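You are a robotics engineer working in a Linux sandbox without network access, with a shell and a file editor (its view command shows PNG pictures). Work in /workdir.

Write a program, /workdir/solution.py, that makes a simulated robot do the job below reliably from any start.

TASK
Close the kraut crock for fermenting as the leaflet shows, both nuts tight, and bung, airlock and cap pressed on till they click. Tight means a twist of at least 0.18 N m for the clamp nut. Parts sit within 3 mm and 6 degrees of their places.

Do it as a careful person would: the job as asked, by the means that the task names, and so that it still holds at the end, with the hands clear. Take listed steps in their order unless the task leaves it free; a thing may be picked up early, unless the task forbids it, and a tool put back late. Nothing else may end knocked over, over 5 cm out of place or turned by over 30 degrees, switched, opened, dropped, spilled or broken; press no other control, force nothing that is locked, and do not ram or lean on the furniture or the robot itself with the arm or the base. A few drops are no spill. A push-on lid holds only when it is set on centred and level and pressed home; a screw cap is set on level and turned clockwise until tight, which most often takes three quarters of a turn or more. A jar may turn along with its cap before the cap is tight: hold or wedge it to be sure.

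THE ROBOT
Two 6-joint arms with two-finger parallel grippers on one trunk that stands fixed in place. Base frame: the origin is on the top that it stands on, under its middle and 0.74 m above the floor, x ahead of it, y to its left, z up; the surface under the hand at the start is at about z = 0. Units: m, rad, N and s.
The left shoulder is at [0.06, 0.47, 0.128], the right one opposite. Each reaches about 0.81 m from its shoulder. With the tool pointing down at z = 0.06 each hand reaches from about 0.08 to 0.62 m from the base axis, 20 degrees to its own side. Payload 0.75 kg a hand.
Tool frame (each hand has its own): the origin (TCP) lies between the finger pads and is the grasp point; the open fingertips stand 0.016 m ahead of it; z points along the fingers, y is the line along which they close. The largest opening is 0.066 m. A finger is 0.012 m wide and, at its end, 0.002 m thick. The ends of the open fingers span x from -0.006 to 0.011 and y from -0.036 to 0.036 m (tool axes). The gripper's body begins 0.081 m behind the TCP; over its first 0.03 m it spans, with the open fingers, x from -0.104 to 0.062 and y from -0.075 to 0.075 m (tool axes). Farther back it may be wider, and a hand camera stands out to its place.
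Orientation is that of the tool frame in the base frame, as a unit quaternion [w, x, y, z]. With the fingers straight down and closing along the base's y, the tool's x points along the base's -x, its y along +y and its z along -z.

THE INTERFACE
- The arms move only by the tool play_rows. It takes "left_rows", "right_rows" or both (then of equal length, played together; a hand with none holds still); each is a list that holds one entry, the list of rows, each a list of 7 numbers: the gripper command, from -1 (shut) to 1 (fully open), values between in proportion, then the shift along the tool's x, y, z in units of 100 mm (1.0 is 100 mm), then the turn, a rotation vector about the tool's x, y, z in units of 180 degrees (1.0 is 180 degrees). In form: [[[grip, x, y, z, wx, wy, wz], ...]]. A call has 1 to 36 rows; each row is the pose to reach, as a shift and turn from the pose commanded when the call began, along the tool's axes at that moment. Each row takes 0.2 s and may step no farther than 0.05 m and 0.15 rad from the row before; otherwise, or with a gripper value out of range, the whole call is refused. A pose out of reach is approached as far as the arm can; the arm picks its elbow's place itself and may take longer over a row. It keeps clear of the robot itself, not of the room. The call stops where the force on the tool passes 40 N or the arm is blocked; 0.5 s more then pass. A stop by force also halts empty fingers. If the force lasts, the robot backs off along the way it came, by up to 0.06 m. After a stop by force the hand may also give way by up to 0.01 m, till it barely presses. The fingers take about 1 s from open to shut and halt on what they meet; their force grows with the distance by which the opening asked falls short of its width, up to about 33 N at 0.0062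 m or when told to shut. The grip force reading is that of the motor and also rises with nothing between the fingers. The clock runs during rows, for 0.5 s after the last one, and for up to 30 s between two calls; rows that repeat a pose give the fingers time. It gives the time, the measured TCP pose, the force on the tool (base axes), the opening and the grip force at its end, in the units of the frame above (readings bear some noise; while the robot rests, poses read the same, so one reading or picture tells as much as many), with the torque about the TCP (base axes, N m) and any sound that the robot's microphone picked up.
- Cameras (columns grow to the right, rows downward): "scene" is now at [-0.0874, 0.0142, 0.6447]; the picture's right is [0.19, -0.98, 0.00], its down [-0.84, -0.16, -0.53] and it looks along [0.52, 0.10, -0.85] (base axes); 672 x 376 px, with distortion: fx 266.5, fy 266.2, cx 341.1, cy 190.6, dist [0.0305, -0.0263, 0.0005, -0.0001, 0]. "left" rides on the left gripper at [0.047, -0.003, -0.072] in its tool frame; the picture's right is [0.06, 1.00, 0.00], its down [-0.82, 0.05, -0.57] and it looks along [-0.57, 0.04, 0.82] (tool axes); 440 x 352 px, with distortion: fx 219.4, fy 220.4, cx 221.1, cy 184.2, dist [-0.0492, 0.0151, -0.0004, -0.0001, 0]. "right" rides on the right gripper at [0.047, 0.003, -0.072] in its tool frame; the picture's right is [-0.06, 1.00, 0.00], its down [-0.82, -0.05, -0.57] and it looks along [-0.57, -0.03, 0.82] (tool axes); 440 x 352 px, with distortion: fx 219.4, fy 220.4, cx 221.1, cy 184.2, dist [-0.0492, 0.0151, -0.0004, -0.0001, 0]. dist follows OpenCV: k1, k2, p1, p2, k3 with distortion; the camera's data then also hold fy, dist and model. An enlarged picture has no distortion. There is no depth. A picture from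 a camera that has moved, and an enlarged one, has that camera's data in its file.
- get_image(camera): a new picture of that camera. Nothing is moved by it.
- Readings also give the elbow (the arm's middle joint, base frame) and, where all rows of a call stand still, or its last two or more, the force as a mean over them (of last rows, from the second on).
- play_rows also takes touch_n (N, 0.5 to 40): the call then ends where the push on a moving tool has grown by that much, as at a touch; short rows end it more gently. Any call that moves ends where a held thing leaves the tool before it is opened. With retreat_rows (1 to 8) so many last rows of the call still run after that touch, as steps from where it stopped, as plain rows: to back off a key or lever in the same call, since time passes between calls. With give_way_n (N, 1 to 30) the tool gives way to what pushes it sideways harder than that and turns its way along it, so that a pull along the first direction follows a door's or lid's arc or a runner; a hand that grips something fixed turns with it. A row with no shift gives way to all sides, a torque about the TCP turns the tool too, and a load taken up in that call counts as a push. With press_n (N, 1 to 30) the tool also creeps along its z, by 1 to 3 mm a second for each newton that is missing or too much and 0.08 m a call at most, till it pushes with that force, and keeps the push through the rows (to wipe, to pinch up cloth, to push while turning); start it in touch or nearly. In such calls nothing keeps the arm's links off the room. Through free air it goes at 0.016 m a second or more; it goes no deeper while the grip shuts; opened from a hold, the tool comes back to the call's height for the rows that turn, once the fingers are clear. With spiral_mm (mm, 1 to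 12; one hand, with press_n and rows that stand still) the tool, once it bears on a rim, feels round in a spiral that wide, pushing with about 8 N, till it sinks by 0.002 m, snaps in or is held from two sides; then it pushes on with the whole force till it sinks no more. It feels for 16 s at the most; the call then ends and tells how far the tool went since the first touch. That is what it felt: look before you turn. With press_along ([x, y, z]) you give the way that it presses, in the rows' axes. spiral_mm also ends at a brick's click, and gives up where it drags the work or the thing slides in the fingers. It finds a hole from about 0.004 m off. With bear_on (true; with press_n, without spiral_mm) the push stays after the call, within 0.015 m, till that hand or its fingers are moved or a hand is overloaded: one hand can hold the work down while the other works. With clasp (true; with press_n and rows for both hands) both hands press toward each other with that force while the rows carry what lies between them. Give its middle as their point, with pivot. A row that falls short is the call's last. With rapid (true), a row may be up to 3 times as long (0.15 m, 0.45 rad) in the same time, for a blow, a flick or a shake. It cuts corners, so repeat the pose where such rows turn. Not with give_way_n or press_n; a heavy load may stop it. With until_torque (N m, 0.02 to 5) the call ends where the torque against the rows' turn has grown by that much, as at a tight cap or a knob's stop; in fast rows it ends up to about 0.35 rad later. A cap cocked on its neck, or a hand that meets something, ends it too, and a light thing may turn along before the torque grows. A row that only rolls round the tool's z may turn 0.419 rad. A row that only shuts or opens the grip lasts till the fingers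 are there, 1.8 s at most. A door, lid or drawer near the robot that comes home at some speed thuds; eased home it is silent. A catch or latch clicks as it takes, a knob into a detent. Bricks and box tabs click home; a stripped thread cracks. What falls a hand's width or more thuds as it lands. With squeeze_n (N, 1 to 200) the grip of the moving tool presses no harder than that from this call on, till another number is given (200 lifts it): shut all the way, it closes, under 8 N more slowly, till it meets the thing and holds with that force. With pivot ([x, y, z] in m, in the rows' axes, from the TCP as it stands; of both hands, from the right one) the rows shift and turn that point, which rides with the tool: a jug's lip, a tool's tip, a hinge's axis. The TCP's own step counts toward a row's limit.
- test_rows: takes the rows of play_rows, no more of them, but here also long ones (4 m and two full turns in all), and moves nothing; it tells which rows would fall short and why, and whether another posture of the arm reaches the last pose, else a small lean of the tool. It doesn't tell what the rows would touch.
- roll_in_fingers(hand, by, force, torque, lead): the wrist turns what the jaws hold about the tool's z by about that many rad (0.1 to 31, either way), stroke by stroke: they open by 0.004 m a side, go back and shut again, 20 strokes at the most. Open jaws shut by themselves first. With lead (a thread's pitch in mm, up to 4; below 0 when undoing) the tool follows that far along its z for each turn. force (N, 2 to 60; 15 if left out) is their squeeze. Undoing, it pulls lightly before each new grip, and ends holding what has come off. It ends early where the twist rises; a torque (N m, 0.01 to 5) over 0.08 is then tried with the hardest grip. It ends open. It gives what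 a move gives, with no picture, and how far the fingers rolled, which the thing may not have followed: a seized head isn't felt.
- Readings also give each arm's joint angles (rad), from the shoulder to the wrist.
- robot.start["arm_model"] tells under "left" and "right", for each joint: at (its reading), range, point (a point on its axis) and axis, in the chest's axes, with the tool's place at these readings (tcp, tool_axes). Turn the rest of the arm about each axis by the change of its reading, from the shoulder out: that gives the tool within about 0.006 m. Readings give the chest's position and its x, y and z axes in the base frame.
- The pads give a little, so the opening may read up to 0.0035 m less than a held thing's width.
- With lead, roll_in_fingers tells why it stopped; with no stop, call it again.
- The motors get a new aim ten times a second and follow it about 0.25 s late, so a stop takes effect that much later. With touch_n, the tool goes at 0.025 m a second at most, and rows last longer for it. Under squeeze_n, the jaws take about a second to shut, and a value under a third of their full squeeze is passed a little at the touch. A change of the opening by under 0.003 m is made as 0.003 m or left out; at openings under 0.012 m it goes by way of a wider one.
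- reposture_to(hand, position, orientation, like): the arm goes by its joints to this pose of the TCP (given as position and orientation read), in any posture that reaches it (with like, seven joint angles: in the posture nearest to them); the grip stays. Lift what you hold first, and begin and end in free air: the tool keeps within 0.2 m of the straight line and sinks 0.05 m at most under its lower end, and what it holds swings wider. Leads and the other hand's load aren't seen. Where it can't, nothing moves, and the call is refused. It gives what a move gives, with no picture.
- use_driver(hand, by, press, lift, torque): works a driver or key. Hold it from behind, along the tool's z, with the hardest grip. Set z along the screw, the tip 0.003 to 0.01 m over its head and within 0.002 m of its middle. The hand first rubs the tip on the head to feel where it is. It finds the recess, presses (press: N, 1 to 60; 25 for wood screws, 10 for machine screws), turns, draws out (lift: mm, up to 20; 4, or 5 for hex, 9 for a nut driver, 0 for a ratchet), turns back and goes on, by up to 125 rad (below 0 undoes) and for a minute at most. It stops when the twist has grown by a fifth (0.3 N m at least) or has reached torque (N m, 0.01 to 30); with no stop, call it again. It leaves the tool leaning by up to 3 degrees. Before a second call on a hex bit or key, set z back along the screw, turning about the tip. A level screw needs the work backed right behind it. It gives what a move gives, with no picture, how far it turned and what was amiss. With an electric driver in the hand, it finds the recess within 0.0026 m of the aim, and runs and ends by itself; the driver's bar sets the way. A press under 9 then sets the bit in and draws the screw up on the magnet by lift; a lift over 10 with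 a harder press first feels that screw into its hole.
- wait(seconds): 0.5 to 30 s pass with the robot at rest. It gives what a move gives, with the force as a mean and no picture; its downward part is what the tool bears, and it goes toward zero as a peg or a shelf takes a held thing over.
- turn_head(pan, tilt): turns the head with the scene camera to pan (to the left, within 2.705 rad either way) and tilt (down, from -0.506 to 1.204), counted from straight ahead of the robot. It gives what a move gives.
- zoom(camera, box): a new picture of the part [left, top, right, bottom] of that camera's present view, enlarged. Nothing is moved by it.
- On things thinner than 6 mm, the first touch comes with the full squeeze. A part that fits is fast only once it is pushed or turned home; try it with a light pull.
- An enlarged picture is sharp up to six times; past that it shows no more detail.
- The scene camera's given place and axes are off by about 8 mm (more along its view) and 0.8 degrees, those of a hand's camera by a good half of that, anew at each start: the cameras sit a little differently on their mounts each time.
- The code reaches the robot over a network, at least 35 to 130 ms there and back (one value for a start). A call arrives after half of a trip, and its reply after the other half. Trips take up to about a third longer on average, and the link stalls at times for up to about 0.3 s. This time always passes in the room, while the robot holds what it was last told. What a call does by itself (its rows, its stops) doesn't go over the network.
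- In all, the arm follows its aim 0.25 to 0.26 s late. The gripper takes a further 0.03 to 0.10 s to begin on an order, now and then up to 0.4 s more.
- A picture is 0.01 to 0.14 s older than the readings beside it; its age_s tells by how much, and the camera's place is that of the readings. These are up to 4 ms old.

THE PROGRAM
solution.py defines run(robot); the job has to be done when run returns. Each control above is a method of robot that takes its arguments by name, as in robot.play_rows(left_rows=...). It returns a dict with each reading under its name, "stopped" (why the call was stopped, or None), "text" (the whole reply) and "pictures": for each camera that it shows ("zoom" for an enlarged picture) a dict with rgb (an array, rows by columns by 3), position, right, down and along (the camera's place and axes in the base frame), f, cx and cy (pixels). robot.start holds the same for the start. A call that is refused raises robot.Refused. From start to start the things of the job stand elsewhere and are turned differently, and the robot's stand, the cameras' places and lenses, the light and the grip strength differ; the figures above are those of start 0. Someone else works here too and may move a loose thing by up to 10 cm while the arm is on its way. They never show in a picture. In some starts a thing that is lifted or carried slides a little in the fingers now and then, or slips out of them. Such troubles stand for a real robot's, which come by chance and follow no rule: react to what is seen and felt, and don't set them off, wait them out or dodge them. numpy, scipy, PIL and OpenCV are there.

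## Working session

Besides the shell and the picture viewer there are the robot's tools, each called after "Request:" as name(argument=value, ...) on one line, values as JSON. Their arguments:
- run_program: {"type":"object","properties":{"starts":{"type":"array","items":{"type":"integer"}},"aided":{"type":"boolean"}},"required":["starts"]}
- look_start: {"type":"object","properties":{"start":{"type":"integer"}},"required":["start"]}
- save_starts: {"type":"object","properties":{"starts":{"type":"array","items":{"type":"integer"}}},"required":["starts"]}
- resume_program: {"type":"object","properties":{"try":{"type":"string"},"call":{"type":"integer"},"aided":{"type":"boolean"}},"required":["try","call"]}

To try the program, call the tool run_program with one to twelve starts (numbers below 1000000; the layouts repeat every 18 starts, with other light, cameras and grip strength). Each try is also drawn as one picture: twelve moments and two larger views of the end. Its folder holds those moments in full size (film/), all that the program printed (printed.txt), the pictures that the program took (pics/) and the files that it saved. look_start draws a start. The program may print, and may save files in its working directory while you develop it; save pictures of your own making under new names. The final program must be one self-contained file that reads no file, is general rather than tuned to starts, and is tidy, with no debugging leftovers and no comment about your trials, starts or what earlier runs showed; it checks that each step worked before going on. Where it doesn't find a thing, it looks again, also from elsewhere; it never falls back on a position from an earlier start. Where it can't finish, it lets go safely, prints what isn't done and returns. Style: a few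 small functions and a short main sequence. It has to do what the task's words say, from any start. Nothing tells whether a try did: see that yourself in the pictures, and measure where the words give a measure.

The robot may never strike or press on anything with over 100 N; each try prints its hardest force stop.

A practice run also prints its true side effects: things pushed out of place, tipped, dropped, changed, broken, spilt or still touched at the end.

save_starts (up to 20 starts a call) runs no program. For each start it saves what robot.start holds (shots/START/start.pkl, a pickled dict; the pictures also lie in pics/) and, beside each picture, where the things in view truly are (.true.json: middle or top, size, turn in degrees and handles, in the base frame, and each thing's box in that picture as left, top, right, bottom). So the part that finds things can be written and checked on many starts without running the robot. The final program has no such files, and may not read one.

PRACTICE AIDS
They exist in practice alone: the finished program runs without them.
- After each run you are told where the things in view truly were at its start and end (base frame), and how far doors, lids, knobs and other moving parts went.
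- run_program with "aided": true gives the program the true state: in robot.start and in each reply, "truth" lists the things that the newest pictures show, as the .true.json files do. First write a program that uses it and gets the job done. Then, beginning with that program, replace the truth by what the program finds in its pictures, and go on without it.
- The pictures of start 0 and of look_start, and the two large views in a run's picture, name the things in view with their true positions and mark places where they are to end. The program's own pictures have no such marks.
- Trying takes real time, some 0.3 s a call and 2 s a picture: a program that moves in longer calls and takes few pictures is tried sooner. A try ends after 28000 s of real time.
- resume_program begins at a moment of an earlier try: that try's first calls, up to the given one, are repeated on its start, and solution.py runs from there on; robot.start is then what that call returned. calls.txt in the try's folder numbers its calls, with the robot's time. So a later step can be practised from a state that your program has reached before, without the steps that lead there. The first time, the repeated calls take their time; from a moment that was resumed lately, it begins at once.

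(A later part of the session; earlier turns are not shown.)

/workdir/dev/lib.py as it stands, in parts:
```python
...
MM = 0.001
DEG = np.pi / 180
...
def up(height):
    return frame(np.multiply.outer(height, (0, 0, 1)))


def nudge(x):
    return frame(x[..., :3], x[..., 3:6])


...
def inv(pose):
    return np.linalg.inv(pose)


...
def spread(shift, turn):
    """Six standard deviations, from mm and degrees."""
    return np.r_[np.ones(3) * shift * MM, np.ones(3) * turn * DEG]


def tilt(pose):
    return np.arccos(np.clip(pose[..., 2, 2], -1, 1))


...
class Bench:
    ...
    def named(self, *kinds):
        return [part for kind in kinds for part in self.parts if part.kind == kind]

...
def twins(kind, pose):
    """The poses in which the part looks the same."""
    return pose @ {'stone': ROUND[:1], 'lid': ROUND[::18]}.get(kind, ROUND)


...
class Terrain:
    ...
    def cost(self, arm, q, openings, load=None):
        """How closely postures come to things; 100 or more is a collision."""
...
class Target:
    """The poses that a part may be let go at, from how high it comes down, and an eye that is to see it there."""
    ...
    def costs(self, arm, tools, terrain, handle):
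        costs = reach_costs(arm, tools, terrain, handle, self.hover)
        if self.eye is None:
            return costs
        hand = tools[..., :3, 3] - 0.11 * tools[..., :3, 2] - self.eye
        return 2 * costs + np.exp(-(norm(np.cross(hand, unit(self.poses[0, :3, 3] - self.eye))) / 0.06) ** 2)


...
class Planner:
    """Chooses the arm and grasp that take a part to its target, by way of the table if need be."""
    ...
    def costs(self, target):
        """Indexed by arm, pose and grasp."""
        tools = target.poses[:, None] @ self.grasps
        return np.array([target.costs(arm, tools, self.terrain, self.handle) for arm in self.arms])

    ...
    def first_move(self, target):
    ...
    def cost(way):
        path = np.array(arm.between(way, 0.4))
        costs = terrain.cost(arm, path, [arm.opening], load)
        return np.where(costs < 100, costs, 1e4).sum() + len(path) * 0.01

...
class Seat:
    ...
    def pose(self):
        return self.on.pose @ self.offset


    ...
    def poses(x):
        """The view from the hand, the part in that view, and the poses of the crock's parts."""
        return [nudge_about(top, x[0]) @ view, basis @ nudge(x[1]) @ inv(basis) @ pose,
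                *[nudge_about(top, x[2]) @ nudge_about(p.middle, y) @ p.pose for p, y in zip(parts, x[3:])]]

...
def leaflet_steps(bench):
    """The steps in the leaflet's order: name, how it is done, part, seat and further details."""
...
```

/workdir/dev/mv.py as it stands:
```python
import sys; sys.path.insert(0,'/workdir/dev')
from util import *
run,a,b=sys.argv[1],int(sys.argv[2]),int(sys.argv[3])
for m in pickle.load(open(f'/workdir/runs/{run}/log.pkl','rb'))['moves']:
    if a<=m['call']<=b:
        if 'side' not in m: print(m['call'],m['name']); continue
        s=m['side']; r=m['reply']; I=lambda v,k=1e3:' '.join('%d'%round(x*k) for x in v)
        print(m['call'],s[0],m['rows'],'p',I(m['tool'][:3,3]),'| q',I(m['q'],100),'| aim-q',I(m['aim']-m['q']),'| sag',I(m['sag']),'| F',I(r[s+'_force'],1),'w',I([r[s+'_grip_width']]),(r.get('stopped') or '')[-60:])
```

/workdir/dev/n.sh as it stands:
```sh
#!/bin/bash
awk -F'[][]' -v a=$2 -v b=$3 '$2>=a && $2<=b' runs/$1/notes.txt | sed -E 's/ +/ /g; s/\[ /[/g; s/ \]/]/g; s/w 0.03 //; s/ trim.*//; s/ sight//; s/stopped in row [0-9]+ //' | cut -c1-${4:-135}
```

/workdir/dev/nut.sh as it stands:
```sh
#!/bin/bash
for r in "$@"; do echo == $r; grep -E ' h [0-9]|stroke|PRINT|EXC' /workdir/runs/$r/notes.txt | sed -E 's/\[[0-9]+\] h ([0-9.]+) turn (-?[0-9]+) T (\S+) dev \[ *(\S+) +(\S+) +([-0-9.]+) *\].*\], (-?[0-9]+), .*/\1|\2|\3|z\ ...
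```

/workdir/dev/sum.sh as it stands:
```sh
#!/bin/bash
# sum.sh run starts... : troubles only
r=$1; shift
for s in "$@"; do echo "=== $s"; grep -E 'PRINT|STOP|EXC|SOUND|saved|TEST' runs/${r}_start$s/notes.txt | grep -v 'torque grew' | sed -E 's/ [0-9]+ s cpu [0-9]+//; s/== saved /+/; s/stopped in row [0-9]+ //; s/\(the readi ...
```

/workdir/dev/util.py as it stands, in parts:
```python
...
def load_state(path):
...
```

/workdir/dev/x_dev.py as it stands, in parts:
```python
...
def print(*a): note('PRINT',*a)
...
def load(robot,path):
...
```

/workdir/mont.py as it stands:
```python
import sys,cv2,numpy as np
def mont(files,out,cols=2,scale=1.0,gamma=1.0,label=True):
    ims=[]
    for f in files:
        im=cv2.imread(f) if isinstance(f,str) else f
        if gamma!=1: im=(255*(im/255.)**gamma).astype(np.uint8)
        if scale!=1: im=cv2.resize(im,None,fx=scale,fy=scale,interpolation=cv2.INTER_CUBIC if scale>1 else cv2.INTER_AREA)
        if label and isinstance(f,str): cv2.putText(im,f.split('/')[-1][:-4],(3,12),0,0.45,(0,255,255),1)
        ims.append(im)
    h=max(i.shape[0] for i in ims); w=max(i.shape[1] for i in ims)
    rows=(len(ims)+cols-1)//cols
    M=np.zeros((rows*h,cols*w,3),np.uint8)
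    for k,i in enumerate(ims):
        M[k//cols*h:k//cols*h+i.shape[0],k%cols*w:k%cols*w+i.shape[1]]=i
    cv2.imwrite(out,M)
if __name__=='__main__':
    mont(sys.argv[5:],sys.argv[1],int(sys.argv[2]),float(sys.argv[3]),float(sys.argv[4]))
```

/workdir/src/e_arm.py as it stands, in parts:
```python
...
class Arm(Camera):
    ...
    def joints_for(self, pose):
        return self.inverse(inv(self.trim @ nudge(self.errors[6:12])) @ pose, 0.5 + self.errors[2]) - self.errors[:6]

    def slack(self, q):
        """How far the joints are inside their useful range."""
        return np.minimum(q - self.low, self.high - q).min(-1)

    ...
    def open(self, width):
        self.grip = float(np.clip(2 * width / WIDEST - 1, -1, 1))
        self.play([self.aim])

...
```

Request:
run_program(starts=[0,2,10,11,12,15,14,16], aided=true)

```text
start 0: the program ran to its end; ended at 552 s after 362 calls; force stops 0; side effects: none; picture: runs/037_start0/film.png
truly, at the start (base frame, m): kraut crock middle [0.299, 0.114, 0.075], turned -105.0 degrees; pressing grid middle [0.235, 0.333, 0.019], turned 171.0 degrees; weight stone middle [0.457, 0.386, 0.016], turned -103.0 degrees; weight stone middle [0.472, 0.165, 0.016], turned 37.0 degrees; rubber seal middle [0.405, 0.564, 0.004], turned 166.0 degrees; crock lid middle [0.376, -0.151, 0.013], turned -91.0 degrees; airlock bell middle [0.497, 0.054, 0.015], turned -60.0 degrees; clamp nut middle [0.069, 0.177, 0.008], turned -13.0 degrees; clamp nut middle [0.422, 0.051, 0.008], turned 4.0 degrees; rubber bung middle [0.267, -0.229, 0.012], turned -174.0 degrees; airlock cup middle [0.155, 0.061, 0.017], turned -36.0 degrees; dust cap middle [0.149, -0.288, 0.006], turned -39.0 degrees; airlock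 holder middle [0.235, -0.07, 0.012], turned -90.0 degrees; kraut crock leaflet middle [0.644, 0.1, 0.133], turned -90.0 degrees
truly, at the end (base frame, m): kraut crock middle [0.299, 0.114, 0.075], turned -105.0 degrees; pressing grid middle [0.3, 0.113, 0.094], turned 115.0 degrees; weight stone middle [0.272, 0.123, 0.094], turned 73.0 degrees; weight stone middle [0.327, 0.105, 0.094], turned -105.0 degrees; rubber seal middle [0.405, 0.564, 0.004], turned 166.0 degrees; crock lid middle [0.376, -0.151, 0.013], turned -91.0 degrees; airlock bell middle [0.497, 0.054, 0.015], turned -60.0 degrees; clamp nut middle [0.069, 0.177, 0.008], turned -13.0 degrees; clamp nut middle [0.422, 0.051, 0.008], turned 4.0 degrees; rubber bung middle [0.267, -0.229, 0.012], turned -174.0 degrees; airlock cup middle [0.155, 0.061, 0.017], turned -36.0 degrees; dust cap middle [0.149, -0.288, 0.006], turned -39.0 degrees

start 2: the program ran to its end; ended at 701 s after 491 calls; force stops 0; side effects: none; picture: runs/037_start2/film.png
truly, at the start (base frame, m): kraut crock middle [0.365, 0.05, 0.075], turned -90.0 degrees; pressing grid middle [0.107, 0.156, 0.019], turned 27.0 degrees; weight stone middle [0.409, 0.253, 0.016], turned -79.0 degrees; weight stone middle [0.306, 0.223, 0.016], turned -101.0 degrees; rubber seal middle [0.479, 0.481, 0.004], turned 24.0 degrees; crock lid middle [0.466, -0.273, 0.013], turned -108.0 degrees; airlock bell middle [0.188, -0.074, 0.015], turned 55.0 degrees; clamp nut middle [0.554, 0.221, 0.008], turned -30.0 degrees; clamp nut middle [0.476, 0.164, 0.008], turned 98.0 degrees; rubber bung middle [0.33, -0.249, 0.012], turned 12.0 degrees; airlock cup middle [0.527, -0.106, 0.017], turned 140.0 degrees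; dust cap middle [0.282, -0.421, 0.006], turned 138.0 degrees; airlock holder middle [0.285, -0.12, 0.012], turned -90.0 degrees; kraut crock leaflet middle [0.694, 0.05, 0.133], turned -90.0 degrees
truly, at the end (base frame, m): kraut crock middle [0.365, 0.05, 0.075], turned -90.0 degrees; pressing grid middle [0.365, 0.049, 0.094], turned 68.0 degrees; weight stone middle [0.337, 0.051, 0.094], turned 90.0 degrees; weight stone middle [0.394, 0.052, 0.094], turned -91.0 degrees; rubber seal middle [0.479, 0.481, 0.004], turned 24.0 degrees; crock lid middle [0.466, -0.273, 0.013], turned -108.0 degrees; airlock bell middle [0.188, -0.074, 0.015], turned 55.0 degrees; clamp nut middle [0.554, 0.221, 0.008], turned -30.0 degrees; clamp nut middle [0.476, 0.164, 0.008], turned 98.0 degrees; rubber bung middle [0.33, -0.249, 0.012], turned 12.0 degrees; airlock cup middle [0.527, -0.106, 0.017], turned 140.0 degrees; dust cap middle [0.282, -0.421, 0.006], turned 138.0 degrees; airlock holder middle [0.285, -0.12, 0.012], turned -90.0 degrees

start 10: the program ran to its end; ended at 487 s after 334 calls; force stops 0; side effects: none; picture: runs/037_start10/film.png
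truly, at the start (base frame, m): kraut crock middle [0.411, 0.154, 0.075], turned 131.0 degrees; pressing grid middle [0.097, 0.207, 0.019], turned -172.0 degrees; weight stone middle [0.47, 0.336, 0.016], turned -143.0 degrees; weight stone middle [0.343, 0.362, 0.016], turned -1.0 degrees; rubber seal middle [0.36, 0.501, 0.004], turned -28.0 degrees; crock lid middle [0.42, -0.137, 0.013], turned -91.0 degrees; airlock bell middle [0.158, -0.359, 0.015], turned 20.0 degrees; clamp nut middle [0.294, -0.119, 0.008], turned -104.0 degrees; clamp nut middle [0.21, 0.124, 0.008], turned 40.0 degrees; rubber bung middle [0.142, -0.063, 0.012], turned 4.0 degrees; airlock cup middle [0.093, -0.141, 0.017], turned 135.0 degrees; dust cap middle [0.378, -0.304, 0.006], turned -170.0 degrees; airlock holder middle [0.235, -0.07, 0.012], turned -90.0 degrees; kraut crock leaflet middle [0.652, 0.12, 0.133], turned -90.0 degrees
truly, at the end (base frame, m): kraut crock middle [0.411, 0.154, 0.075], turned 131.0 degrees; pressing grid middle [0.413, 0.154, 0.094], turned 138.0 degrees; weight stone middle [0.39, 0.132, 0.094], turned 131.0 degrees; weight stone middle [0.434, 0.172, 0.094], turned -49.0 degrees; rubber seal middle [0.36, 0.501, 0.004], turned -28.0 degrees; crock lid middle [0.42, -0.137, 0.013], turned -91.0 degrees; airlock bell middle [0.158, -0.359, 0.015], turned 20.0 degrees; clamp nut middle [0.294, -0.119, 0.008], turned -104.0 degrees; clamp nut middle [0.21, 0.124, 0.008], turned 40.0 degrees; rubber bung middle [0.142, -0.063, 0.012], turned 4.0 degrees; airlock cup middle [0.093, -0.141, 0.017], turned 135.0 degrees; dust cap middle [0.378, -0.304, 0.006], turned -170.0 degrees

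start 11: the program ran to its end; ended at 593 s after 388 calls; force stops 0; side effects: none; picture: runs/037_start11/film.png
truly, at the start (base frame, m): kraut crock middle [0.358, 0.087, 0.075], turned -86.0 degrees; pressing grid middle [0.499, 0.071, 0.019], turned -180.0 degrees; weight stone middle [0.506, 0.396, 0.016], turned 79.0 degrees; weight stone middle [0.526, 0.25, 0.016], turned 139.0 degrees; rubber seal middle [0.301, 0.437, 0.004], turned 153.0 degrees; crock lid middle [0.475, -0.26, 0.013], turned -9.0 degrees; airlock bell middle [0.202, -0.201, 0.015], turned 110.0 degrees; clamp nut middle [0.348, -0.056, 0.008], turned 121.0 degrees; clamp nut middle [0.244, 0.263, 0.008], turned 34.0 degrees; rubber bung middle [0.245, 0.118, 0.012], turned 169.0 degrees; airlock cup middle [0.193, -0.387, 0.017], turned 31.0 degrees; dust cap middle [0.093, -0.167, 0.006], turned 165.0 degrees; airlock holder middle [0.285, -0.12, 0.012], turned -90.0 degrees; kraut crock leaflet middle [0.699, 0.032, 0.133], turned -91.0 degrees
truly, at the end (base frame, m): kraut crock middle [0.358, 0.087, 0.075], turned -86.0 degrees; pressing grid middle [0.359, 0.085, 0.094], turned 75.0 degrees; weight stone middle [0.329, 0.086, 0.094], turned 95.0 degrees; weight stone middle [0.388, 0.091, 0.094], turned -87.0 degrees; rubber seal middle [0.301, 0.437, 0.004], turned 153.0 degrees; crock lid middle [0.475, -0.26, 0.013], turned -9.0 degrees; airlock bell middle [0.202, -0.201, 0.015], turned 110.0 degrees; clamp nut middle [0.348, -0.056, 0.008], turned 121.0 degrees; clamp nut middle [0.244, 0.263, 0.008], turned 34.0 degrees; rubber bung middle [0.245, 0.118, 0.012], turned 169.0 degrees; airlock cup middle [0.193, -0.387, 0.017], turned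 31.0 degrees; dust cap middle [0.093, -0.167, 0.006], turned 165.0 degrees; airlock holder middle [0.285, -0.12, 0.012], turned -90.0 degrees

start 12: the program ran to its end; ended at 395 s after 266 calls; force stops 0; side effects: none; picture: runs/037_start12/film.png
truly, at the start (base frame, m): kraut crock middle [0.412, 0.138, 0.075], turned -11.0 degrees; pressing grid middle [0.083, 0.199, 0.019], turned -97.0 degrees; weight stone middle [0.49, 0.441, 0.016], turned 92.0 degrees; weight stone middle [0.347, 0.294, 0.016], turned -26.0 degrees; rubber seal middle [0.283, 0.512, 0.004], turned -49.0 degrees; crock lid middle [0.449, -0.096, 0.013], turned -85.0 degrees; airlock bell middle [0.213, 0.045, 0.015], turned -145.0 degrees; clamp nut middle [0.113, 0.055, 0.008], turned -85.0 degrees; clamp nut middle [0.229, 0.325, 0.008], turned 134.0 degrees; rubber bung middle [0.223, -0.246, 0.012], turned -101.0 degrees; airlock cup middle [0.228, -0.146, 0.017], turned 107.0 degrees; dust cap middle [0.331, -0.198, 0.006], turned 116.0 degrees; airlock holder middle [0.285, -0.02, 0.012], turned -90.0 degrees; kraut crock leaflet middle [0.663, 0.152, 0.133], turned -97.0 degrees
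truly, at the end (base frame, m): kraut crock middle [0.412, 0.138, 0.075], turned -11.0 degrees; pressing grid middle [0.412, 0.137, 0.094], turned -99.0 degrees; weight stone middle [0.409, 0.107, 0.094], turned 169.0 degrees; weight stone middle [0.416, 0.168, 0.094], turned -12.0 degrees; rubber seal middle [0.283, 0.512, 0.004], turned -49.0 degrees; crock lid middle [0.449, -0.096, 0.013], turned -85.0 degrees; airlock bell middle [0.213, 0.045, 0.015], turned -145.0 degrees; clamp nut middle [0.113, 0.055, 0.008], turned -85.0 degrees; clamp nut middle [0.229, 0.325, 0.008], turned 134.0 degrees; rubber bung middle [0.223, -0.246, 0.012], turned -101.0 degrees; airlock cup middle [0.228, -0.146, 0.017], turned 107.0 degrees; dust cap middle [0.331, -0.198, 0.006], turned 116.0 degrees

start 15: the program ran to its end; ended at 610 s after 431 calls; force stops 0; side effects: kc weight is still touched; picture: runs/037_start15/film.png
truly, at the start (base frame, m): kraut crock middle [0.381, -0.014, 0.075], turned -97.0 degrees; pressing grid middle [0.136, 0.048, 0.019], turned 15.0 degrees; weight stone middle [0.353, 0.156, 0.016], turned 83.0 degrees; weight stone middle [0.504, 0.159, 0.016], turned 49.0 degrees; rubber seal middle [0.424, 0.361, 0.004], turned -63.0 degrees; crock lid middle [0.482, -0.233, 0.013], turned 89.0 degrees; airlock bell middle [0.097, -0.239, 0.015], turned 100.0 degrees; clamp nut middle [0.257, -0.105, 0.008], turned -55.0 degrees; clamp nut middle [0.11, -0.291, 0.008], turned 43.0 degrees; rubber bung middle [0.242, -0.012, 0.012], turned 0.0 degrees; airlock cup middle [0.422, -0.432, 0.017], turned -150.0 degrees; dust cap middle [0.263, -0.346, 0.006], turned -122.0 degrees; airlock holder middle [0.285, -0.22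, 0.012], turned -90.0 degrees; kraut crock leaflet middle [0.701, -0.04, 0.133], turned -90.0 degrees
truly, at the end (base frame, m): kraut crock middle [0.381, -0.014, 0.075], turned -97.0 degrees; pressing grid middle [0.382, -0.016, 0.094], turned 97.0 degrees; weight stone middle [0.353, 0.156, 0.016], turned 83.0 degrees; weight stone middle [0.25, 0.045, 0.056], turned 136.0 degrees; rubber seal middle [0.424, 0.361, 0.004], turned -63.0 degrees; crock lid middle [0.482, -0.233, 0.013], turned 89.0 degrees; airlock bell middle [0.097, -0.239, 0.015], turned 100.0 degrees; clamp nut middle [0.257, -0.105, 0.008], turned -55.0 degrees; clamp nut middle [0.11, -0.291, 0.008], turned 43.0 degrees; rubber bung middle [0.242, -0.012, 0.012], turned 0.0 degrees; airlock cup middle [0.422, -0.432, 0.017], turned -150.0 degrees; dust cap middle [0.263, -0.346, 0.006], turned -122.0 degrees; airlock holder middle [0.285, -0.22, 0.012], turned -90.0 degrees
EXC Trouble('too many tries')

start 14: the program ran to its end; ended at 334 s after 210 calls; force stops 0; side effects: kc weight is still touched; picture: runs/037_start14/film.png
truly, at the start (base frame, m): kraut crock middle [0.37, -0.04, 0.075], turned 20.0 degrees; pressing grid middle [0.092, 0.17, 0.019], turned -104.0 degrees; weight stone middle [0.289, 0.126, 0.016], turned -59.0 degrees; weight stone middle [0.432, 0.128, 0.016], turned -97.0 degrees; rubber seal middle [0.228, 0.386, 0.004], turned 71.0 degrees; crock lid middle [0.343, -0.31, 0.013], turned -108.0 degrees; airlock bell middle [-0.003, -0.298, 0.015], turned -44.0 degrees; clamp nut middle [0.202, 0.051, 0.008], turned -102.0 degrees; clamp nut middle [0.026, -0.248, 0.008], turned -35.0 degrees; rubber bung middle [0.16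, -0.005, 0.012], turned 58.0 degrees; airlock cup middle [0.106, -0.19, 0.017], turned 179.0 degrees; dust cap middle [0.112, -0.325, 0.006], turned 119.0 degrees; airlock holder middle [0.185, -0.17, 0.012], turned -90.0 degrees; kraut crock leaflet middle [0.597, -0.018, 0.133], turned -90.0 degrees
truly, at the end (base frame, m): kraut crock middle [0.371, -0.039, 0.075], turned 21.0 degrees; pressing grid middle [0.372, -0.038, 0.094], turned -4.0 degrees; weight stone middle [0.289, 0.126, 0.016], turned -59.0 degrees; weight stone middle [0.294, 0.099, 0.227], turned 24.0 degrees; rubber seal middle [0.228, 0.386, 0.004], turned 71.0 degrees; crock lid middle [0.343, -0.31, 0.013], turned -108.0 degrees; airlock bell middle [-0.003, -0.298, 0.015], turned -44.0 degrees; clamp nut middle [0.202, 0.051, 0.008], turned -102.0 degrees; clamp nut middle [0.026, -0.248, 0.008], turned -35.0 degrees; rubber bung middle [0.16, -0.005, 0.012], turned 58.0 degrees; airlock cup middle [0.106, -0.19, 0.017], turned 179.0 degrees; dust cap middle [0.112, -0.325, 0.006], turned 119.0 degrees; kraut crock leaflet middle [0.597, -0.018, 0.133], turned -90.0 degrees; airlock holder middle [0.185, -0.17, 0.012], turned -90.0 degrees
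EXC Trouble('too many tries')

start 16: the program ran to its end; ended at 703 s after 464 calls; force stops 0; side effects: none; picture: runs/037_start16/film.png
truly, at the start (base frame, m): kraut crock middle [0.379, -0.094, 0.075], turned -97.0 degrees; pressing grid middle [0.02, 0.155, 0.019], turned 22.0 degrees; weight stone middle [0.297, 0.088, 0.016], turned 149.0 degrees; weight stone middle [0.403, 0.272, 0.016], turned 161.0 degrees; rubber seal middle [0.207, 0.346, 0.004], turned 128.0 degrees; crock lid middle [0.308, -0.35, 0.013], turned -84.0 degrees; airlock bell middle [0.027, -0.227, 0.015], turned 44.0 degrees; clamp nut middle [0.389, 0.114, 0.008], turned -89.0 degrees; clamp nut middle [0.137, -0.105, 0.008], turned 127.0 degrees; rubber bung middle [0.135, -0.254, 0.012], turned 107.0 degrees; airlock cup middle [0.148, 0.004, 0.017], turned 100.0 degrees; dust cap middle [0.179, -0.395, 0.006], turned 153.0 degrees; kraut crock leaflet middle [0.59, -0.023, 0.133], turned -91.0 degrees; airlock holder middle [0.185, -0.22, 0.012], turned -90.0 degrees
truly, at the end (base frame, m): kraut crock middle [0.379, -0.094, 0.075], turned -97.0 degrees; pressing grid middle [0.38, -0.092, 0.094], turned 3.0 degrees; weight stone middle [0.407, -0.095, 0.094], turned -97.0 degrees; weight stone middle [0.348, -0.092, 0.094], turned 82.0 degrees; rubber seal middle [0.207, 0.346, 0.004], turned 128.0 degrees; crock lid middle [0.308, -0.35, 0.013], turned -84.0 degrees; airlock bell middle [0.027, -0.227, 0.015], turned 44.0 degrees; clamp nut middle [0.389, 0.114, 0.008], turned -89.0 degrees; clamp nut middle [0.137, -0.105, 0.008], turned 127.0 degrees; rubber bung middle [0.135, -0.254, 0.012], turned 107.0 degrees; airlock cup middle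 [0.148, 0.004, 0.017], turned 100.0 degrees; dust cap middle [0.179, -0.395, 0.006], turned 153.0 degrees; airlock holder middle [0.185, -0.22, 0.012], turned -90.0 degrees
```

```bash
cd /workdir; dev/sum.sh 037 0 2 10 11 12 15 14 16 | cut -c1-900; for s in 0 2 10 11 12 16; do echo == $s; grep ' at ' runs/037_start$s/notes.txt | sed -E 's/\[[0-9]+\] +at //; s/ +/ /g; s/\[ /[/g; s/ \]/]/g; s/\.( |\])/\1/g; s/ aim-q.*//; s/(hov|low|op|ris|lif)[a-z]+/\1/' | tr '\n' '|' | sed 's/hov/\nhov/g'; echo; done
```

```text
=== 0
[71] +ready [140] +grid [219] trying again: the stone does not sit right [299] +stone1 [359] +stone2 
=== 2
[75] +ready [138] +grid [153] trying again: the stone is not where it was [247] trying again: the stone is not seen at the crock [267] +stone1 [341] trying again: the stone does not sit right [413] trying again: the stone does not sit right [488] +stone2 
=== 10
[71] +ready [142] +grid [204] trying again: the stone does not sit right [271] +stone1 [331] +stone2 
=== 11
[72] +ready [170] +grid [232] trying again: the stone does not sit right [246] +stone1 [315] trying again: the stone does not sit right [385] +stone2 
=== 12
[71] +ready [126] +grid [194] +stone1 [263] +stone2 
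=== 15
[71] +ready [138] +grid [160] trying again: the stone cannot be set down as it is held [202] trying again: the stone cannot be set down as it is held [241] trying again: the stone cannot be set down as it is held [281] trying again: the stone cannot be set down as it is held [320] trying again: the stone cannot be set down as it is held [360] trying again: the stone cannot be set down as it is held [395] trying again: the stone cannot be set down as it is held [431] trying again: the stone cannot be set down as it is held [431] EXC (Trouble('too many tries'), ['attempt']) [431] +exc 
=== 14
[71] +ready [145] +grid [200] trying again: the arm was held up: None [202] trying again: no place to put the stone down [204] trying again: no place to put the stone down [206] trying again: no place to put the stone down [207] trying again: no place to put the stone down [208] trying again: no place to put the stone down [209] trying again: no place to put the stone down [210] trying again: no place to put the stone down [210] EXC (Trouble('too many tries'), ['attempt']) [210] +exc 
=== 16
[71] +ready [166] +grid [268] trying again: the stone does not sit right [346] +stone1 [446] trying again: the stone does not sit right [461] +stone2 
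== 0

hov [0 0 103] 1 tcp [0.4 0.4 107.7]|low [0.3 -1 94] 0 tcp [0.3 -0 98.7]|op [0.3 -1 94] 0 tcp [0.2 0.7 93]|ris [0.3 -1 94] 0 tcp [-0.6 -0.2 113.5]|lif [0.3 -1 94] 0 tcp [0.8 0.4 137.5]|
hov [0 26.9 104] 1 tcp [0.2 27.9 109.9]|low [-0.9 26.7 94] 0 tcp [-0.5 27.9 100.5]|op [-3.8 25.9 94] 0 tcp [0.5 27.4 100.5]|lif [-1.9 26.4 94] 0 tcp [1.3 28.3 146.2]|
hov [0.5 29.1 103] 1 tcp [0.3 28.6 108.7]|low [-0.5 28.9 94] 0 tcp [-0.9 27.8 100.4]|op [1.7 28.4 94] 0 tcp [-1.9 28.5 99.5]|ris [1.7 28.4 94] 0 tcp [-2.3 26.9 122.5]|lif [1.7 28.4 94] 0 tcp [-1.9 27.2 148.4]|
hov [-1.4 -29.4 102] 1 tcp [-1.4 -29.2 108.1]|low [-1.4 -29.4 94] 0 tcp [-1.8 -29.3 100]|op [-1.2 -30.3 94] 0 tcp [-4.1 -27.7 100.1]|lif [-1.4 -29.4 94] 0 tcp [-3.8 -26.4 144.2]|
== 2

hov [0 0 102] 1 tcp [-0.3 -1 108.1]|low [-1 -1 94] 0 tcp [-0.8 -1.4 99.7]|op [-1 -1 94] 0 tcp [-0.2 -1.2 94.6]|ris [-1 -1 94] 0 tcp [-0.9 -1.3 112.4]|lif [-1 -1 94] 0 tcp [-0 -0.3 135.3]|
hov [0 29 102] 1 tcp [-0.5 26.8 109.2]|low [-1 28 94] 0 tcp [-1.9 26.2 101.3]|op [1 27 94] 0 tcp [-2.3 26.9 99.8]|lif [1 27 94] 0 tcp [-1.5 27.1 146.5]|[247] PRINT trying again: the stone is not seen at the crock|
hov [-1 -29 103] 1 tcp [-1 -27.6 109.7]|low [-1 -29 94] 0 tcp [-1.3 -27.8 101.1]|op [-4 -29 94] 0 tcp [-0.8 -28.2 100.9]|ris [-4 -29 94] 0 tcp [-1 -27.6 122.5]|lif [-4 -29 94] 0 tcp [-0.7 -27.8 145.5]|
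hov [-1 -29 103] 2 tcp [-1.3 -28.6 109.4]|low [-1 -30 94] 0 tcp [-1.6 -28.6 100.8]|op [-4 -29 94] 0 tcp [-1.3 -29.4 100.8]|lif [-4 -29 94] 0 tcp [-1 -28.8 147.4]|
hov [-0 -29 103] 2 tcp [0 -28 110]|low [-0 -30 94] 0 tcp [-0.7 -29 101.1]|op [2 -29 94] 0 tcp [-2.3 -28.7 101.2]|ris [2 -29 94] 0 tcp [-1.3 -27.7 121]|lif [2 -29 94] 0 tcp [-0.4 -27.3 145.2]|
== 10

hov [-1.4 -0.1 103] 1 tcp [-0.2 -0.1 107.9]|low [-1.4 -0.1 94] 0 tcp [-0.2 0.1 99]|op [-1.4 -0.1 94] 0 tcp [-0.1 0.2 99.1]|ris [-1.4 -0.1 94] 0 tcp [-1.1 0.4 117.9]|lif [-1.4 -0.1 94] 0 tcp [0.4 0.6 142.6]|
hov [-2 28.2 103] 1 tcp [-0.2 27.4 108.6]|low [-2.7 28.9 94] 0 tcp [-1.1 27.7 99.5]|op [-4.8 28 94] 0 tcp [-1.2 27.7 99.6]|lif [-4.8 28 94] 0 tcp [0.3 27.9 144.1]|
hov [-1.4 30.4 104] 1 tcp [-0.3 29 108.9]|low [-1.4 30.4 95] 0 tcp [-0.4 29.1 99.8]|op [-2.2 31 94] 0 tcp [-0.4 29.1 99.8]|ris [-2.2 31 94] 0 tcp [-0.8 28.5 120.8]|lif [-2.2 31 94] 0 tcp [0.4 28.8 145]|
hov [-0.8 -28.4 102] 1 tcp [-0.6 -27.6 109.4]|low [-1.5 -29.2 94] 0 tcp [-1.8 -27.5 100.9]|op [-1.5 -29.2 94] 0 tcp [-1.9 -27.6 101.2]|lif [-1.5 -29.2 94] 0 tcp [-1.5 -25.2 144.8]|
== 11

hov [0 0 103] 1 tcp [-0.8 1.1 107.5]|low [-1 0.1 94] 0 tcp [-1.7 0.3 98.5]|op [-1 0.1 94] 0 tcp [-1 0.6 89.9]|ris [-1 0.1 94] 0 tcp [-1.5 0.7 108.6]|lif [-1 0.1 94] 0 tcp [-0.7 2.2 133.6]|
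hov [0 29.1 102] 5 tcp [-1.2 27.4 109.6]|low [-2 29.2 94] 1 tcp [-2.1 28.4 101.6]|op [1.1 30 94] 0 tcp [-2.9 29.1 101]|lif [1.1 30 94] 0 tcp [-1.3 30 142.6]|
hov [-0.1 -30.1 102] 2 tcp [-1 -28.7 108.9]|low [-1.1 -30 95] 1 tcp [-1.9 -28.9 101.7]|op [-3.1 -29.9 94] 0 tcp [-1.4 -28.8 101.2]|ris [-3.1 -29.9 94] 0 tcp [-2.1 -29.2 118.3]|lif [-3.1 -29.9 94] 0 tcp [-1.3 -28.7 145.4]|
hov [-0.1 -30.1 101] 3 tcp [-0.3 -28.5 109]|low [-1.2 -31 94] 0 tcp [-1.4 -29.2 101.4]|op [1.9 -30.2 94] 0 tcp [-2.5 -29 101.5]|lif [1.9 -30.2 94] 0 tcp [-2.6 -28.8 142.7]|
== 12

hov [-1 -0.2 101] 1 tcp [-0.1 0.8 106.8]|low [-0.2 1 94] 0 tcp [0.6 1.3 99.9]|op [-0.2 1 94] 0 tcp [0.2 1.5 98.7]|ris [-0.2 1 94] 0 tcp [-0.5 2.1 116.5]|lif [-0.2 1 94] 0 tcp [-0.7 2 143]|
hov [-1.4 28.2 102] 8 tcp [-1 27.6 108.1]|low [-1.8 30.2 96] 4 tcp [-1.6 29.8 102]|op [-3 31 94] 0 tcp [-0.8 30.4 100.9]|lif [-2.8 30 94] 0 tcp [-0.3 29.9 147.5]|
hov [-0.5 -28.6 103] 1 tcp [-0.5 -27.7 108.8]|low [-0.5 -28.6 94] 0 tcp [-0.6 -27.5 100.4]|op [2.8 -30 94] 0 tcp [-0.8 -27.4 100.3]|ris [1.8 -30.2 94] 0 tcp [-1.1 -26.5 118.3]|lif [1.8 -30.2 94] 0 tcp [-0 -26.4 143.2]|
== 16

hov [0.1 -1 103] 0 tcp [-0.3 -0.5 107.5]|low [2.2 -1.7 94] 0 tcp [0.8 -1.1 98.7]|op [2.2 -1.7 94] 0 tcp [0.2 -0.7 85.4]|ris [2.2 -1.7 94] 0 tcp [-0.2 -0.7 101.1]|lif [2.2 -1.7 94] 0 tcp [-1.2 0 121.8]|
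hov [0.3 30.3 102] 6 tcp [-0.9 28.8 107.8]|low [0.3 30.3 95] 2 tcp [-0.8 29.8 101.5]|op [-2.7 29.9 94] 0 tcp [-0.4 29.8 100.5]|lif [-2.7 29.9 94] 0 tcp [-1.3 31.1 144.2]|
hov [0.4 29.3 104] 1 tcp [-0.5 28.1 109.8]|low [0.3 30.3 94] 0 tcp [-0.1 28.2 100.6]|op [-1.7 30 94] 0 tcp [1.2 28.9 100.2]|ris [-1.7 30 94] 0 tcp [0.9 28.2 121.2]|lif [-1.7 30 94] 0 tcp [0 29 147.9]|
hov [-0.4 -29.3 104] 1 tcp [-0.9 -27.5 111.6]|low [1.5 -29 94] 0 tcp [0.5 -28 102.2]|op [2.4 -27.9 94] 0 tcp [0.3 -27.5 99.5]|lif [2.4 -27.9 94] 0 tcp [-0.6 -26.7 144.9]|
```

```bash
cd /workdir && dev/n.sh 037_start15 138 245 130;  dev/n.sh 037_start14 145 205 130; python3 dev/mv.py 037_start14 192 204
```

```text
[138] grid l 0.81 0.75 own 0.93/0.94 [-1.2 -1.2 94.1] true [-1.9 -1.2 94.] 0 mis [1.7 0.5 0.2]
[138] == saved grid 243 s cpu 45
[160] picked stone left cost 2.4 lean 10 w 14.6 [0.2 -0.1 0.3 3.7 0. -0.1]
[160] PRINT trying again: the stone cannot be set down as it is held
[202] picked stone left cost 2.4 lean 10 w 14.6 [0.3 0.6 0.3 4. -0.1 -0.1]
[202] PRINT trying again: the stone cannot be set down as it is held
[241] picked stone left cost 2.4 lean 10 w 14.6 [-0.2 -0.4 0.3 3.5 -0.3 -0.4]
[241] PRINT trying again: the stone cannot be set down as it is held
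[145] grid l 0.75 0.82 own 0.96/1.00 [0.1 -0.5 93.9] true [0.9 -0.3 94.] 0 mis [0.5 0.3 0.1]
[145] == saved grid 257 s cpu 49
[167] picked stone left cost 1.8 lean 11 w 14.9 [-0.4 1.5 1.5 1. -0.6 -0.1]
[172] stone l 0.8 0.76 own 0.63/0.64 [1. 30.3 147.9] true [1.1 29.4 145.] 2 mis [1.2 54.4 4.9]
[176] stone l 0.82 0.79 own 0.81/0.92 [-1.8 35.9 139.] true [-1.9 35.8 137.] 3 mis [6.6 45.4 1.2]
[183] stone l 0.84 0.79 own 0.87/0.83 [0.1 31.5 134.4] true [-0.4 31. 133.] 2 mis [1.9 40.8 1.6]
[187] stone l 0.86 0.79 own 0.95/0.88 [-1.3 33.6 134.8] true [-0.7 33.2 135.] 4 mis [4.3 41.2 4.9]
[195] stone l 0.82 0.8 own 0.84/0.75 [-2.3 42.4 130.1] true [-3. 41.5 131.] 74 mis [13.1 36.6 74.8]
[198] stone l 0.87 0.77 own 0.91/0.77 [-3. 45.2 135.] true [-2.9 44.7 136.] 73 mis [15.9 41.4 73.5]
[200] PRINT trying again: the arm was held up: None
[202] PRINT trying again: no place to put the stone down
[204] PRINT trying again: no place to put the stone down
192 l 15 p 351 17 150 | q -102 69 78 -1 158 8 | aim-q 0 -20 0 0 -7 -3 | sag 0 7 14 0 -11 2 | F -8 16 -6 w 15 
193 l 15 p 350 18 149 | q -102 69 79 -1 158 8 | aim-q 0 -18 -6 -3 8 1 | sag 0 7 15 -1 4 2 | F -5 9 -6 w 15 
196 l 3 p 349 20 155 | q -102 70 75 -2 162 8 | aim-q -1 -6 -14 3 11 0 | sag 0 7 15 -1 4 2 | F -14 21 -9 w 15 
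199 play_rows
200 reposture_to
201 l 1 p 299 102 134 | q -103 83 70 1 218 9 | aim-q 1 -25 -4 -1 3 3 | sag 0 5 6 -1 4 2 | F -2 5 -4 w 15 
202 l 7 p 302 100 164 | q -103 73 74 2 211 9 | aim-q -1 -45 -12 -2 6 1 | sag 0 5 6 -1 4 2 | F 18 -28 5 w 15 
203 l 1 p 301 100 164 | q -103 73 74 1 211 9 | aim-q -1 -44 -12 -1 7 1 | sag 0 3 -3 -1 8 2 | F 14 -22 3 w 15 
204 l 7 p 299 105 206 | q -103 64 72 2 213 10 | aim-q -1 -48 -13 -1 3 2 | sag 0 3 -3 -1 8 2 | F 9 -16 0 w 15 
```

```bash
cd /workdir && grep -B3 'cannot be set' runs/034_start{5,14,16}/notes.txt | grep -v '^--' | cut -c10-150; cat > tmp/w8.py <<'E'
import sys; sys.path.insert(0,'/workdir/dev')
from util import *
np.set_printoptions(precision=2)
def why(run,state,kind,idx,off):
    b=load_state(f'/workdir/runs/{run}/state_{state}.pkl'); part=b.named(kind)[idx]
    seat=[s[3] for s in leaflet_steps(b) if s[2] is part][0]; dr=max(seat.drop,0)
    tg=Target(twins(kind,seat.pose@up(dr*MM)),(seat.entry-dr+14)*MM,np.array([-.087,.014,.645]))
    pl=Planner(b,part); m=pl.first_move(tg); arm=m.arm
    print(run,kind,arm.side,m.cost,m.target is tg,m.target.poses[0,:3,3])
    for o in (np.zeros(6),off):
        ih=inv(m.grasp)@nudge(np.array(o)*spread(1,1)); tools=m.target.poses@inv(ih)
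        c=m.target.costs(arm,tools,pl.terrain,pl.handle); i=c.argmin() if not np.any(o) else i
        t=tools[i]; q=arm.joints_for(t); qa=arm.joints_for(up(m.target.hover)@t)
        print('  ',c[i],np.isfinite(c).sum(),'lean',180-tilt(t)/DEG,'yz',t[2,1],q,qa,arm.slack(q),arm.slack(qa),pl.terrain.cost(arm,q[None],(pl.handle.width*MM,pl.handle.opening*MM)))
why('037_start15','grid','stone',0,[.2,-.1,.3,3.7,0,0])
E
python3 tmp/w8.py
```

```text
start5/notes.txt-[231] == saved stone1 309 s cpu 45
start5/notes.txt-[255] picked stone left cost 6.9 lean 1 w 14.8 [-1.   0.6 -0.4  0.8  2.   0. ]
start5/notes.txt-[285] picked stone right cost 5.4 lean 19 w 14.8 [ 1.6 -0.1  0.6 -0.3  0.1  0.2]
start5/notes.txt:[285] PRINT trying again: the stone cannot be set down as it is held
start5/notes.txt-[436] == saved chk2 524 s cpu 74
start5/notes.txt-[455] picked seal left cost 5.1 lean 1 w 7.0 [ 0.1 -0.1  0.9 -0.2 -0.2  0.1]
start5/notes.txt-[482] picked seal right cost 3.6 lean 9 w 7.0 [ 0.8 -0.5  1.6  0.  -0.6  0.1]
start5/notes.txt:[482] PRINT trying again: the seal cannot be set down as it is held
start14/notes.txt-[440]  sight seal l 0.78 0.84 own 0.80/1.00 [ -0.2  -0.2 124. ] true [  0.   0. 123.] 0 mis [0.3 5.1 0.4] trim [-0.3 -0.6 -
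start14/notes.txt-[441] PRINT trying again: the seal does not go in
start14/notes.txt-[475] picked seal left cost 3.6 lean 9 w 7.3 [-2.5  0.7  1.1  0.1 -0.6 -1.6]
start14/notes.txt:[475] PRINT trying again: the seal cannot be set down as it is held
start16/notes.txt-[552] == saved chk2 686 s cpu 112
start16/notes.txt-[572] picked seal left cost 4.8 lean 1 w 7.5 [-3.   1.5  0.4 -1.1 -1.  -2.9]
start16/notes.txt-[598] picked seal right cost 3.2 lean 1 w 8.0 [-2.5  1.1  3.7  1.2 -0.5  0.7]
start16/notes.txt:[598] PRINT trying again: the seal cannot be set down as it is held
start16/notes.txt-[638] picked seal right cost 3.2 lean 0 w 7.3 [-2.9  1.1  2.   0.1  0.3  0.9]
start16/notes.txt:[638] PRINT trying again: the seal cannot be set down as it is held
037_start15 stone left 2.3766613879711502 True [ 0.39 -0.    0.08]
   2.2053459520842416 1 lean 10.000853086166046 yz 5.423012517569079e-06 [-1.04  0.67  0.96  0.07  1.39  2.5 ] [-1.04  0.68  0.75  0.07  1.59  2.52] 0.24059575594830374 0.032408262206435334 [1.9]
   inf 0 lean 13.53636318255576 yz -0.022065917650493847 [-1.07  0.63  1.04  0.13  1.31  2.46] [-1.07  0.63  0.86  0.13  1.5   2.49] 0.254176592902021 0.14103422152805267 [100.4]
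```

```bash
cd /workdir && python3 - <<'E'
import sys; sys.path.insert(0,'/workdir/dev')
from util import *
for m in pickle.load(open(f'/workdir/runs/037_start14/log.pkl','rb'))['moves']:
    if 168<=m['call']<=193 and 'side' in m:
        I=lambda v,k=1e3:' '.join('%d'%round(x*k) for x in v)
        print(m['call'],m['rows'],'p',I(m['tool'][:3,3]),'| q',I(m['q']),'| aim-q',I(m['aim']-m['q']),'| sag',I(m['sag']))
b=load_state('/workdir/runs/037_start14/state_grid.pkl'); print(b.arms[0].crook,b.arms[0].upper,b.arms[0].fore,b.arms[0].hand,b.arms[0].errors[:6])
E
```

```text
170 32 p 362 2 169 | q -1014 656 795 -25 1464 67 | aim-q -4 -9 3 1 -6 -4 | sag 1 -1 0 -1 -1 1
173 3 p 357 5 161 | q -1010 709 718 -47 1565 58 | aim-q 4 1 -32 -5 15 -1 | sag 0 0 2 -2 0 1
174 2 p 358 5 160 | q -1008 719 701 -48 1573 61 | aim-q 3 -3 -27 1 12 6 | sag 1 6 -9 -1 4 2
177 15 p 361 3 155 | q -1008 719 716 -43 1543 74 | aim-q 0 -22 -27 -2 11 4 | sag 0 7 -12 -1 5 2
178 15 p 360 3 159 | q -1007 721 700 -46 1557 81 | aim-q -1 -23 -14 1 4 -3 | sag 0 7 -15 -1 12 1
179 15 p 360 2 160 | q -1008 721 698 -46 1559 80 | aim-q 0 -22 -13 1 2 -2 | sag 0 7 -13 -1 9 1
180 15 p 361 2 160 | q -1007 720 700 -46 1553 82 | aim-q -1 -21 -12 1 4 -4 | sag 0 7 -9 -1 5 2
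181 15 p 361 2 155 | q -1008 722 711 -44 1546 81 | aim-q 0 -24 -18 -1 8 -2 | sag 0 7 -6 -1 3 2
184 15 p 359 5 159 | q -1013 720 700 -29 1570 77 | aim-q 0 -22 -6 -3 -1 -2 | sag 0 7 -6 -1 3 2
185 15 p 359 4 158 | q -1014 721 704 -32 1566 77 | aim-q 0 -22 -8 0 1 -2 | sag 0 7 -3 -1 1 1
188 3 p 353 13 157 | q -1019 731 683 -16 1637 76 | aim-q -4 -3 -1 5 13 2 | sag 0 7 -3 -1 1 1
189 15 p 352 16 159 | q -1019 720 698 -15 1637 81 | aim-q -1 -11 -3 0 8 -4 | sag -1 7 4 0 4 1
190 15 p 351 17 157 | q -1020 700 738 -13 1609 81 | aim-q 0 -1 -11 -2 12 -3 | sag -1 7 15 0 -4 1
191 15 p 351 16 152 | q -1021 692 772 -14 1578 78 | aim-q 0 -13 -8 0 3 0 | sag -1 7 15 0 -13 1
192 15 p 351 17 150 | q -1020 691 779 -15 1577 82 | aim-q 0 -20 0 0 -7 -3 | sag 0 7 14 0 -11 2
193 15 p 350 18 149 | q -1020 688 787 -12 1575 77 | aim-q 0 -18 -6 -3 8 1 | sag 0 7 15 -1 4 2
0.19597774735891044 0.30589401759432955 0.2999354263837468 0.19971634885506995 [ 0.00829305 -0.00216791  0.00700681  0.01030329  0.02651709 -0.04730163]
```

```bash
cd /workdir && python3 - <<'E'
import pickle
s=pickle.load(open('/workdir/shots/0/start.pkl','rb'))['arm_model']['left']
print(s['range'],s['at'])
E
dev/n.sh 034_start17 273 300 130; python3 dev/mv.py 034_start17 284 303 | cut -c1-150; grep TEST runs/034_start17/notes.txt | head -1; sed -n '297,302p' runs/034_start17/calls.txt | cut -c1-250
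```

```text
[[-3.05433, 3.05433], [-1.81514, 1.22173], [0.0, 0.0], [0.03491, 3.10669], [-3.05433, 3.05433], [-1.8326, 2.19911], [-3.05433, 3.05433]] [0.87633, 0.13631, 0.0, 1.31109, 0.00017, 1.70676, 0.87424]
[273] stone l 0.61 0.78 own 0.51/0.73 [-1.8 30.9 94.4] true [-2.9 31.1 94.] 0 mis [2.3 0.8 1.]
[273] == saved stone1 393 s cpu 61
[297] STOP (left hand): the force on the tool passed its limit at 40 N (the readings are from after the 
[298] PRINT trying again: the arm was held up: (left hand): the force on the tool passed its limit at 40 N (the readings are from 
284 l 1 p 290 473 254 | q 0 -40 190 -1 164 1 | aim-q 1 -20 0 -1 0 -3 | sag 2 -1 4 -1 -6 1 | F 8 0 5 w 23 
286 play_rows
287 l 31 p 154 334 80 | q -78 -43 253 -14 114 233 | aim-q -1 -14 3 -5 -10 8 | sag 2 -1 4 -1 -6 1 | F 9 -6 2 w 23 
289 l 4 p 156 334 57 | q -77 -35 257 -14 104 236 | aim-q 0 2 3 -2 -3 -1 | sag 2 4 4 -1 -5 2 | F 0 -2 8 w 23 
290 l 3 p 155 334 39 | q -78 -30 260 -15 96 236 | aim-q 0 2 5 -4 -6 9 | sag 0 -3 4 0 -1 -2 | F 2 0 7 w 23 
291 l 15 p 156 333 38 | q -78 -30 261 -15 94 238 | aim-q 4 -13 -3 -4 1 4 | sag 1 -6 4 0 0 2 | F 1 -1 -4 w 23 
292 l 4 p 156 334 37 | q -78 -29 261 -15 94 238 | aim-q 1 14 -2 0 0 -1 | sag 1 -6 4 0 0 2 | F -6 6 14 w 23 
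293 l 4 p 156 333 37 | q -78 -29 260 -15 95 238 | aim-q 1 18 1 -1 -5 1 | sag 1 -6 4 0 0 2 | F -7 8 18 w 23 
294 l 4 p 156 333 37 | q -78 -29 260 -15 95 238 | aim-q 0 23 2 1 -6 -1 | sag 1 -6 4 0 0 2 | F -7 8 20 w 23 
295 l 4 p 156 333 37 | q -78 -29 260 -15 95 238 | aim-q 0 27 3 1 -6 -1 | sag 1 -6 4 0 0 2 | F -8 8 28 w 23 
296 l 4 p 156 333 37 | q -78 -29 260 -15 95 238 | aim-q 0 31 3 1 -6 -1 | sag 1 -6 4 0 0 2 | F -7 6 32 w 23 
297 play_rows
298 reposture_to
299 l 1 p 156 333 38 | q -78 -30 260 -16 95 238 | aim-q 0 -4 -4 0 1 2 | sag 1 -6 4 0 0 2 | F 0 0 -2 w 29 
300 l 7 p 155 335 90 | q -77 -45 251 -13 118 234 | aim-q 0 -10 -15 2 1 -5 | sag 1 -6 4 0 0 2 | F -1 -2 -9 w 29 
[301] TEST left hand would fall short: row 18, 19, 20, 21, 22, 23, 24 (row 18: joint 4 at its end (1 is at the shoulder); short by 0.011 m and 0.14 rad; another posture of the arm reaches the last pose)
297 429.2 s play_rows
298 433.5 s reposture_to
299 434.4 s play_rows
300 436.4 s play_rows
301 436.8 s test_rows
302 436.8 s test_rows
```

```bash
cd /workdir && python3 - <<'E'
import sys; sys.path.insert(0,'/workdir/dev')
from util import *
for m in pickle.load(open(f'/workdir/runs/034_start17/log.pkl','rb'))['moves']:
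    if 296<=m['call']<=300: r=m['reply']; print(m['call'],r['clock'],r['left_joint angles'],r['left_position'],m['opt'],'\n   ',r['text'].split('clock')[0][:400])
import collections
d=[]
for f in glob.glob('/workdir/runs/034_start[3-9]/log.pkl'):
    M=pickle.load(open(f,'rb'))['moves']
    d+=[round(b['reply']['clock']-a['reply']['clock']) for a,b in zip(M,M[1:]) if b['name']=='reposture_to']
print(collections.Counter(d))
E
```

```text
296 428.4 [0.777, -0.286, 0.0, 2.601, 0.154, 0.946, -2.382] [0.1645, 0.3323, 0.0328] {} 
    
297 429.2 [0.775, -0.288, 0.0, 2.599, 0.157, 0.946, -2.381] [0.1646, 0.3318, 0.0331] {'squeeze_n': 30} 
    
298 433.5 [0.775, -0.295, 0.0, 2.601, -2.985, -0.935, 0.761] [0.1661, 0.3305, 0.0338] {'hand': 'left', 'position': [0.1662360569958249, 0.33050162605061373, 0.035805105201080795], 'like': [-0.7755343102060059, -0.3016332068919279, 0.0, 2.597225239060997, -0.15576028235528455, 0.9471089208468443, 2.381394493044984], 'orientation': [0.008728964506890794, 0.9960383337437131, 0.04093540915362349, -0.07845849328855668]} 
    
299 434.4 [0.775, -0.295, 0.0, 2.601, -2.986, -0.944, 0.761] [0.1649, 0.3317, 0.0342] {} 
    
300 436.4 [0.777, -0.447, 0.0, 2.512, -3.011, -1.175, 0.803] [0.1642, 0.334, 0.0849] {} 
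    
Counter({1: 158})
```

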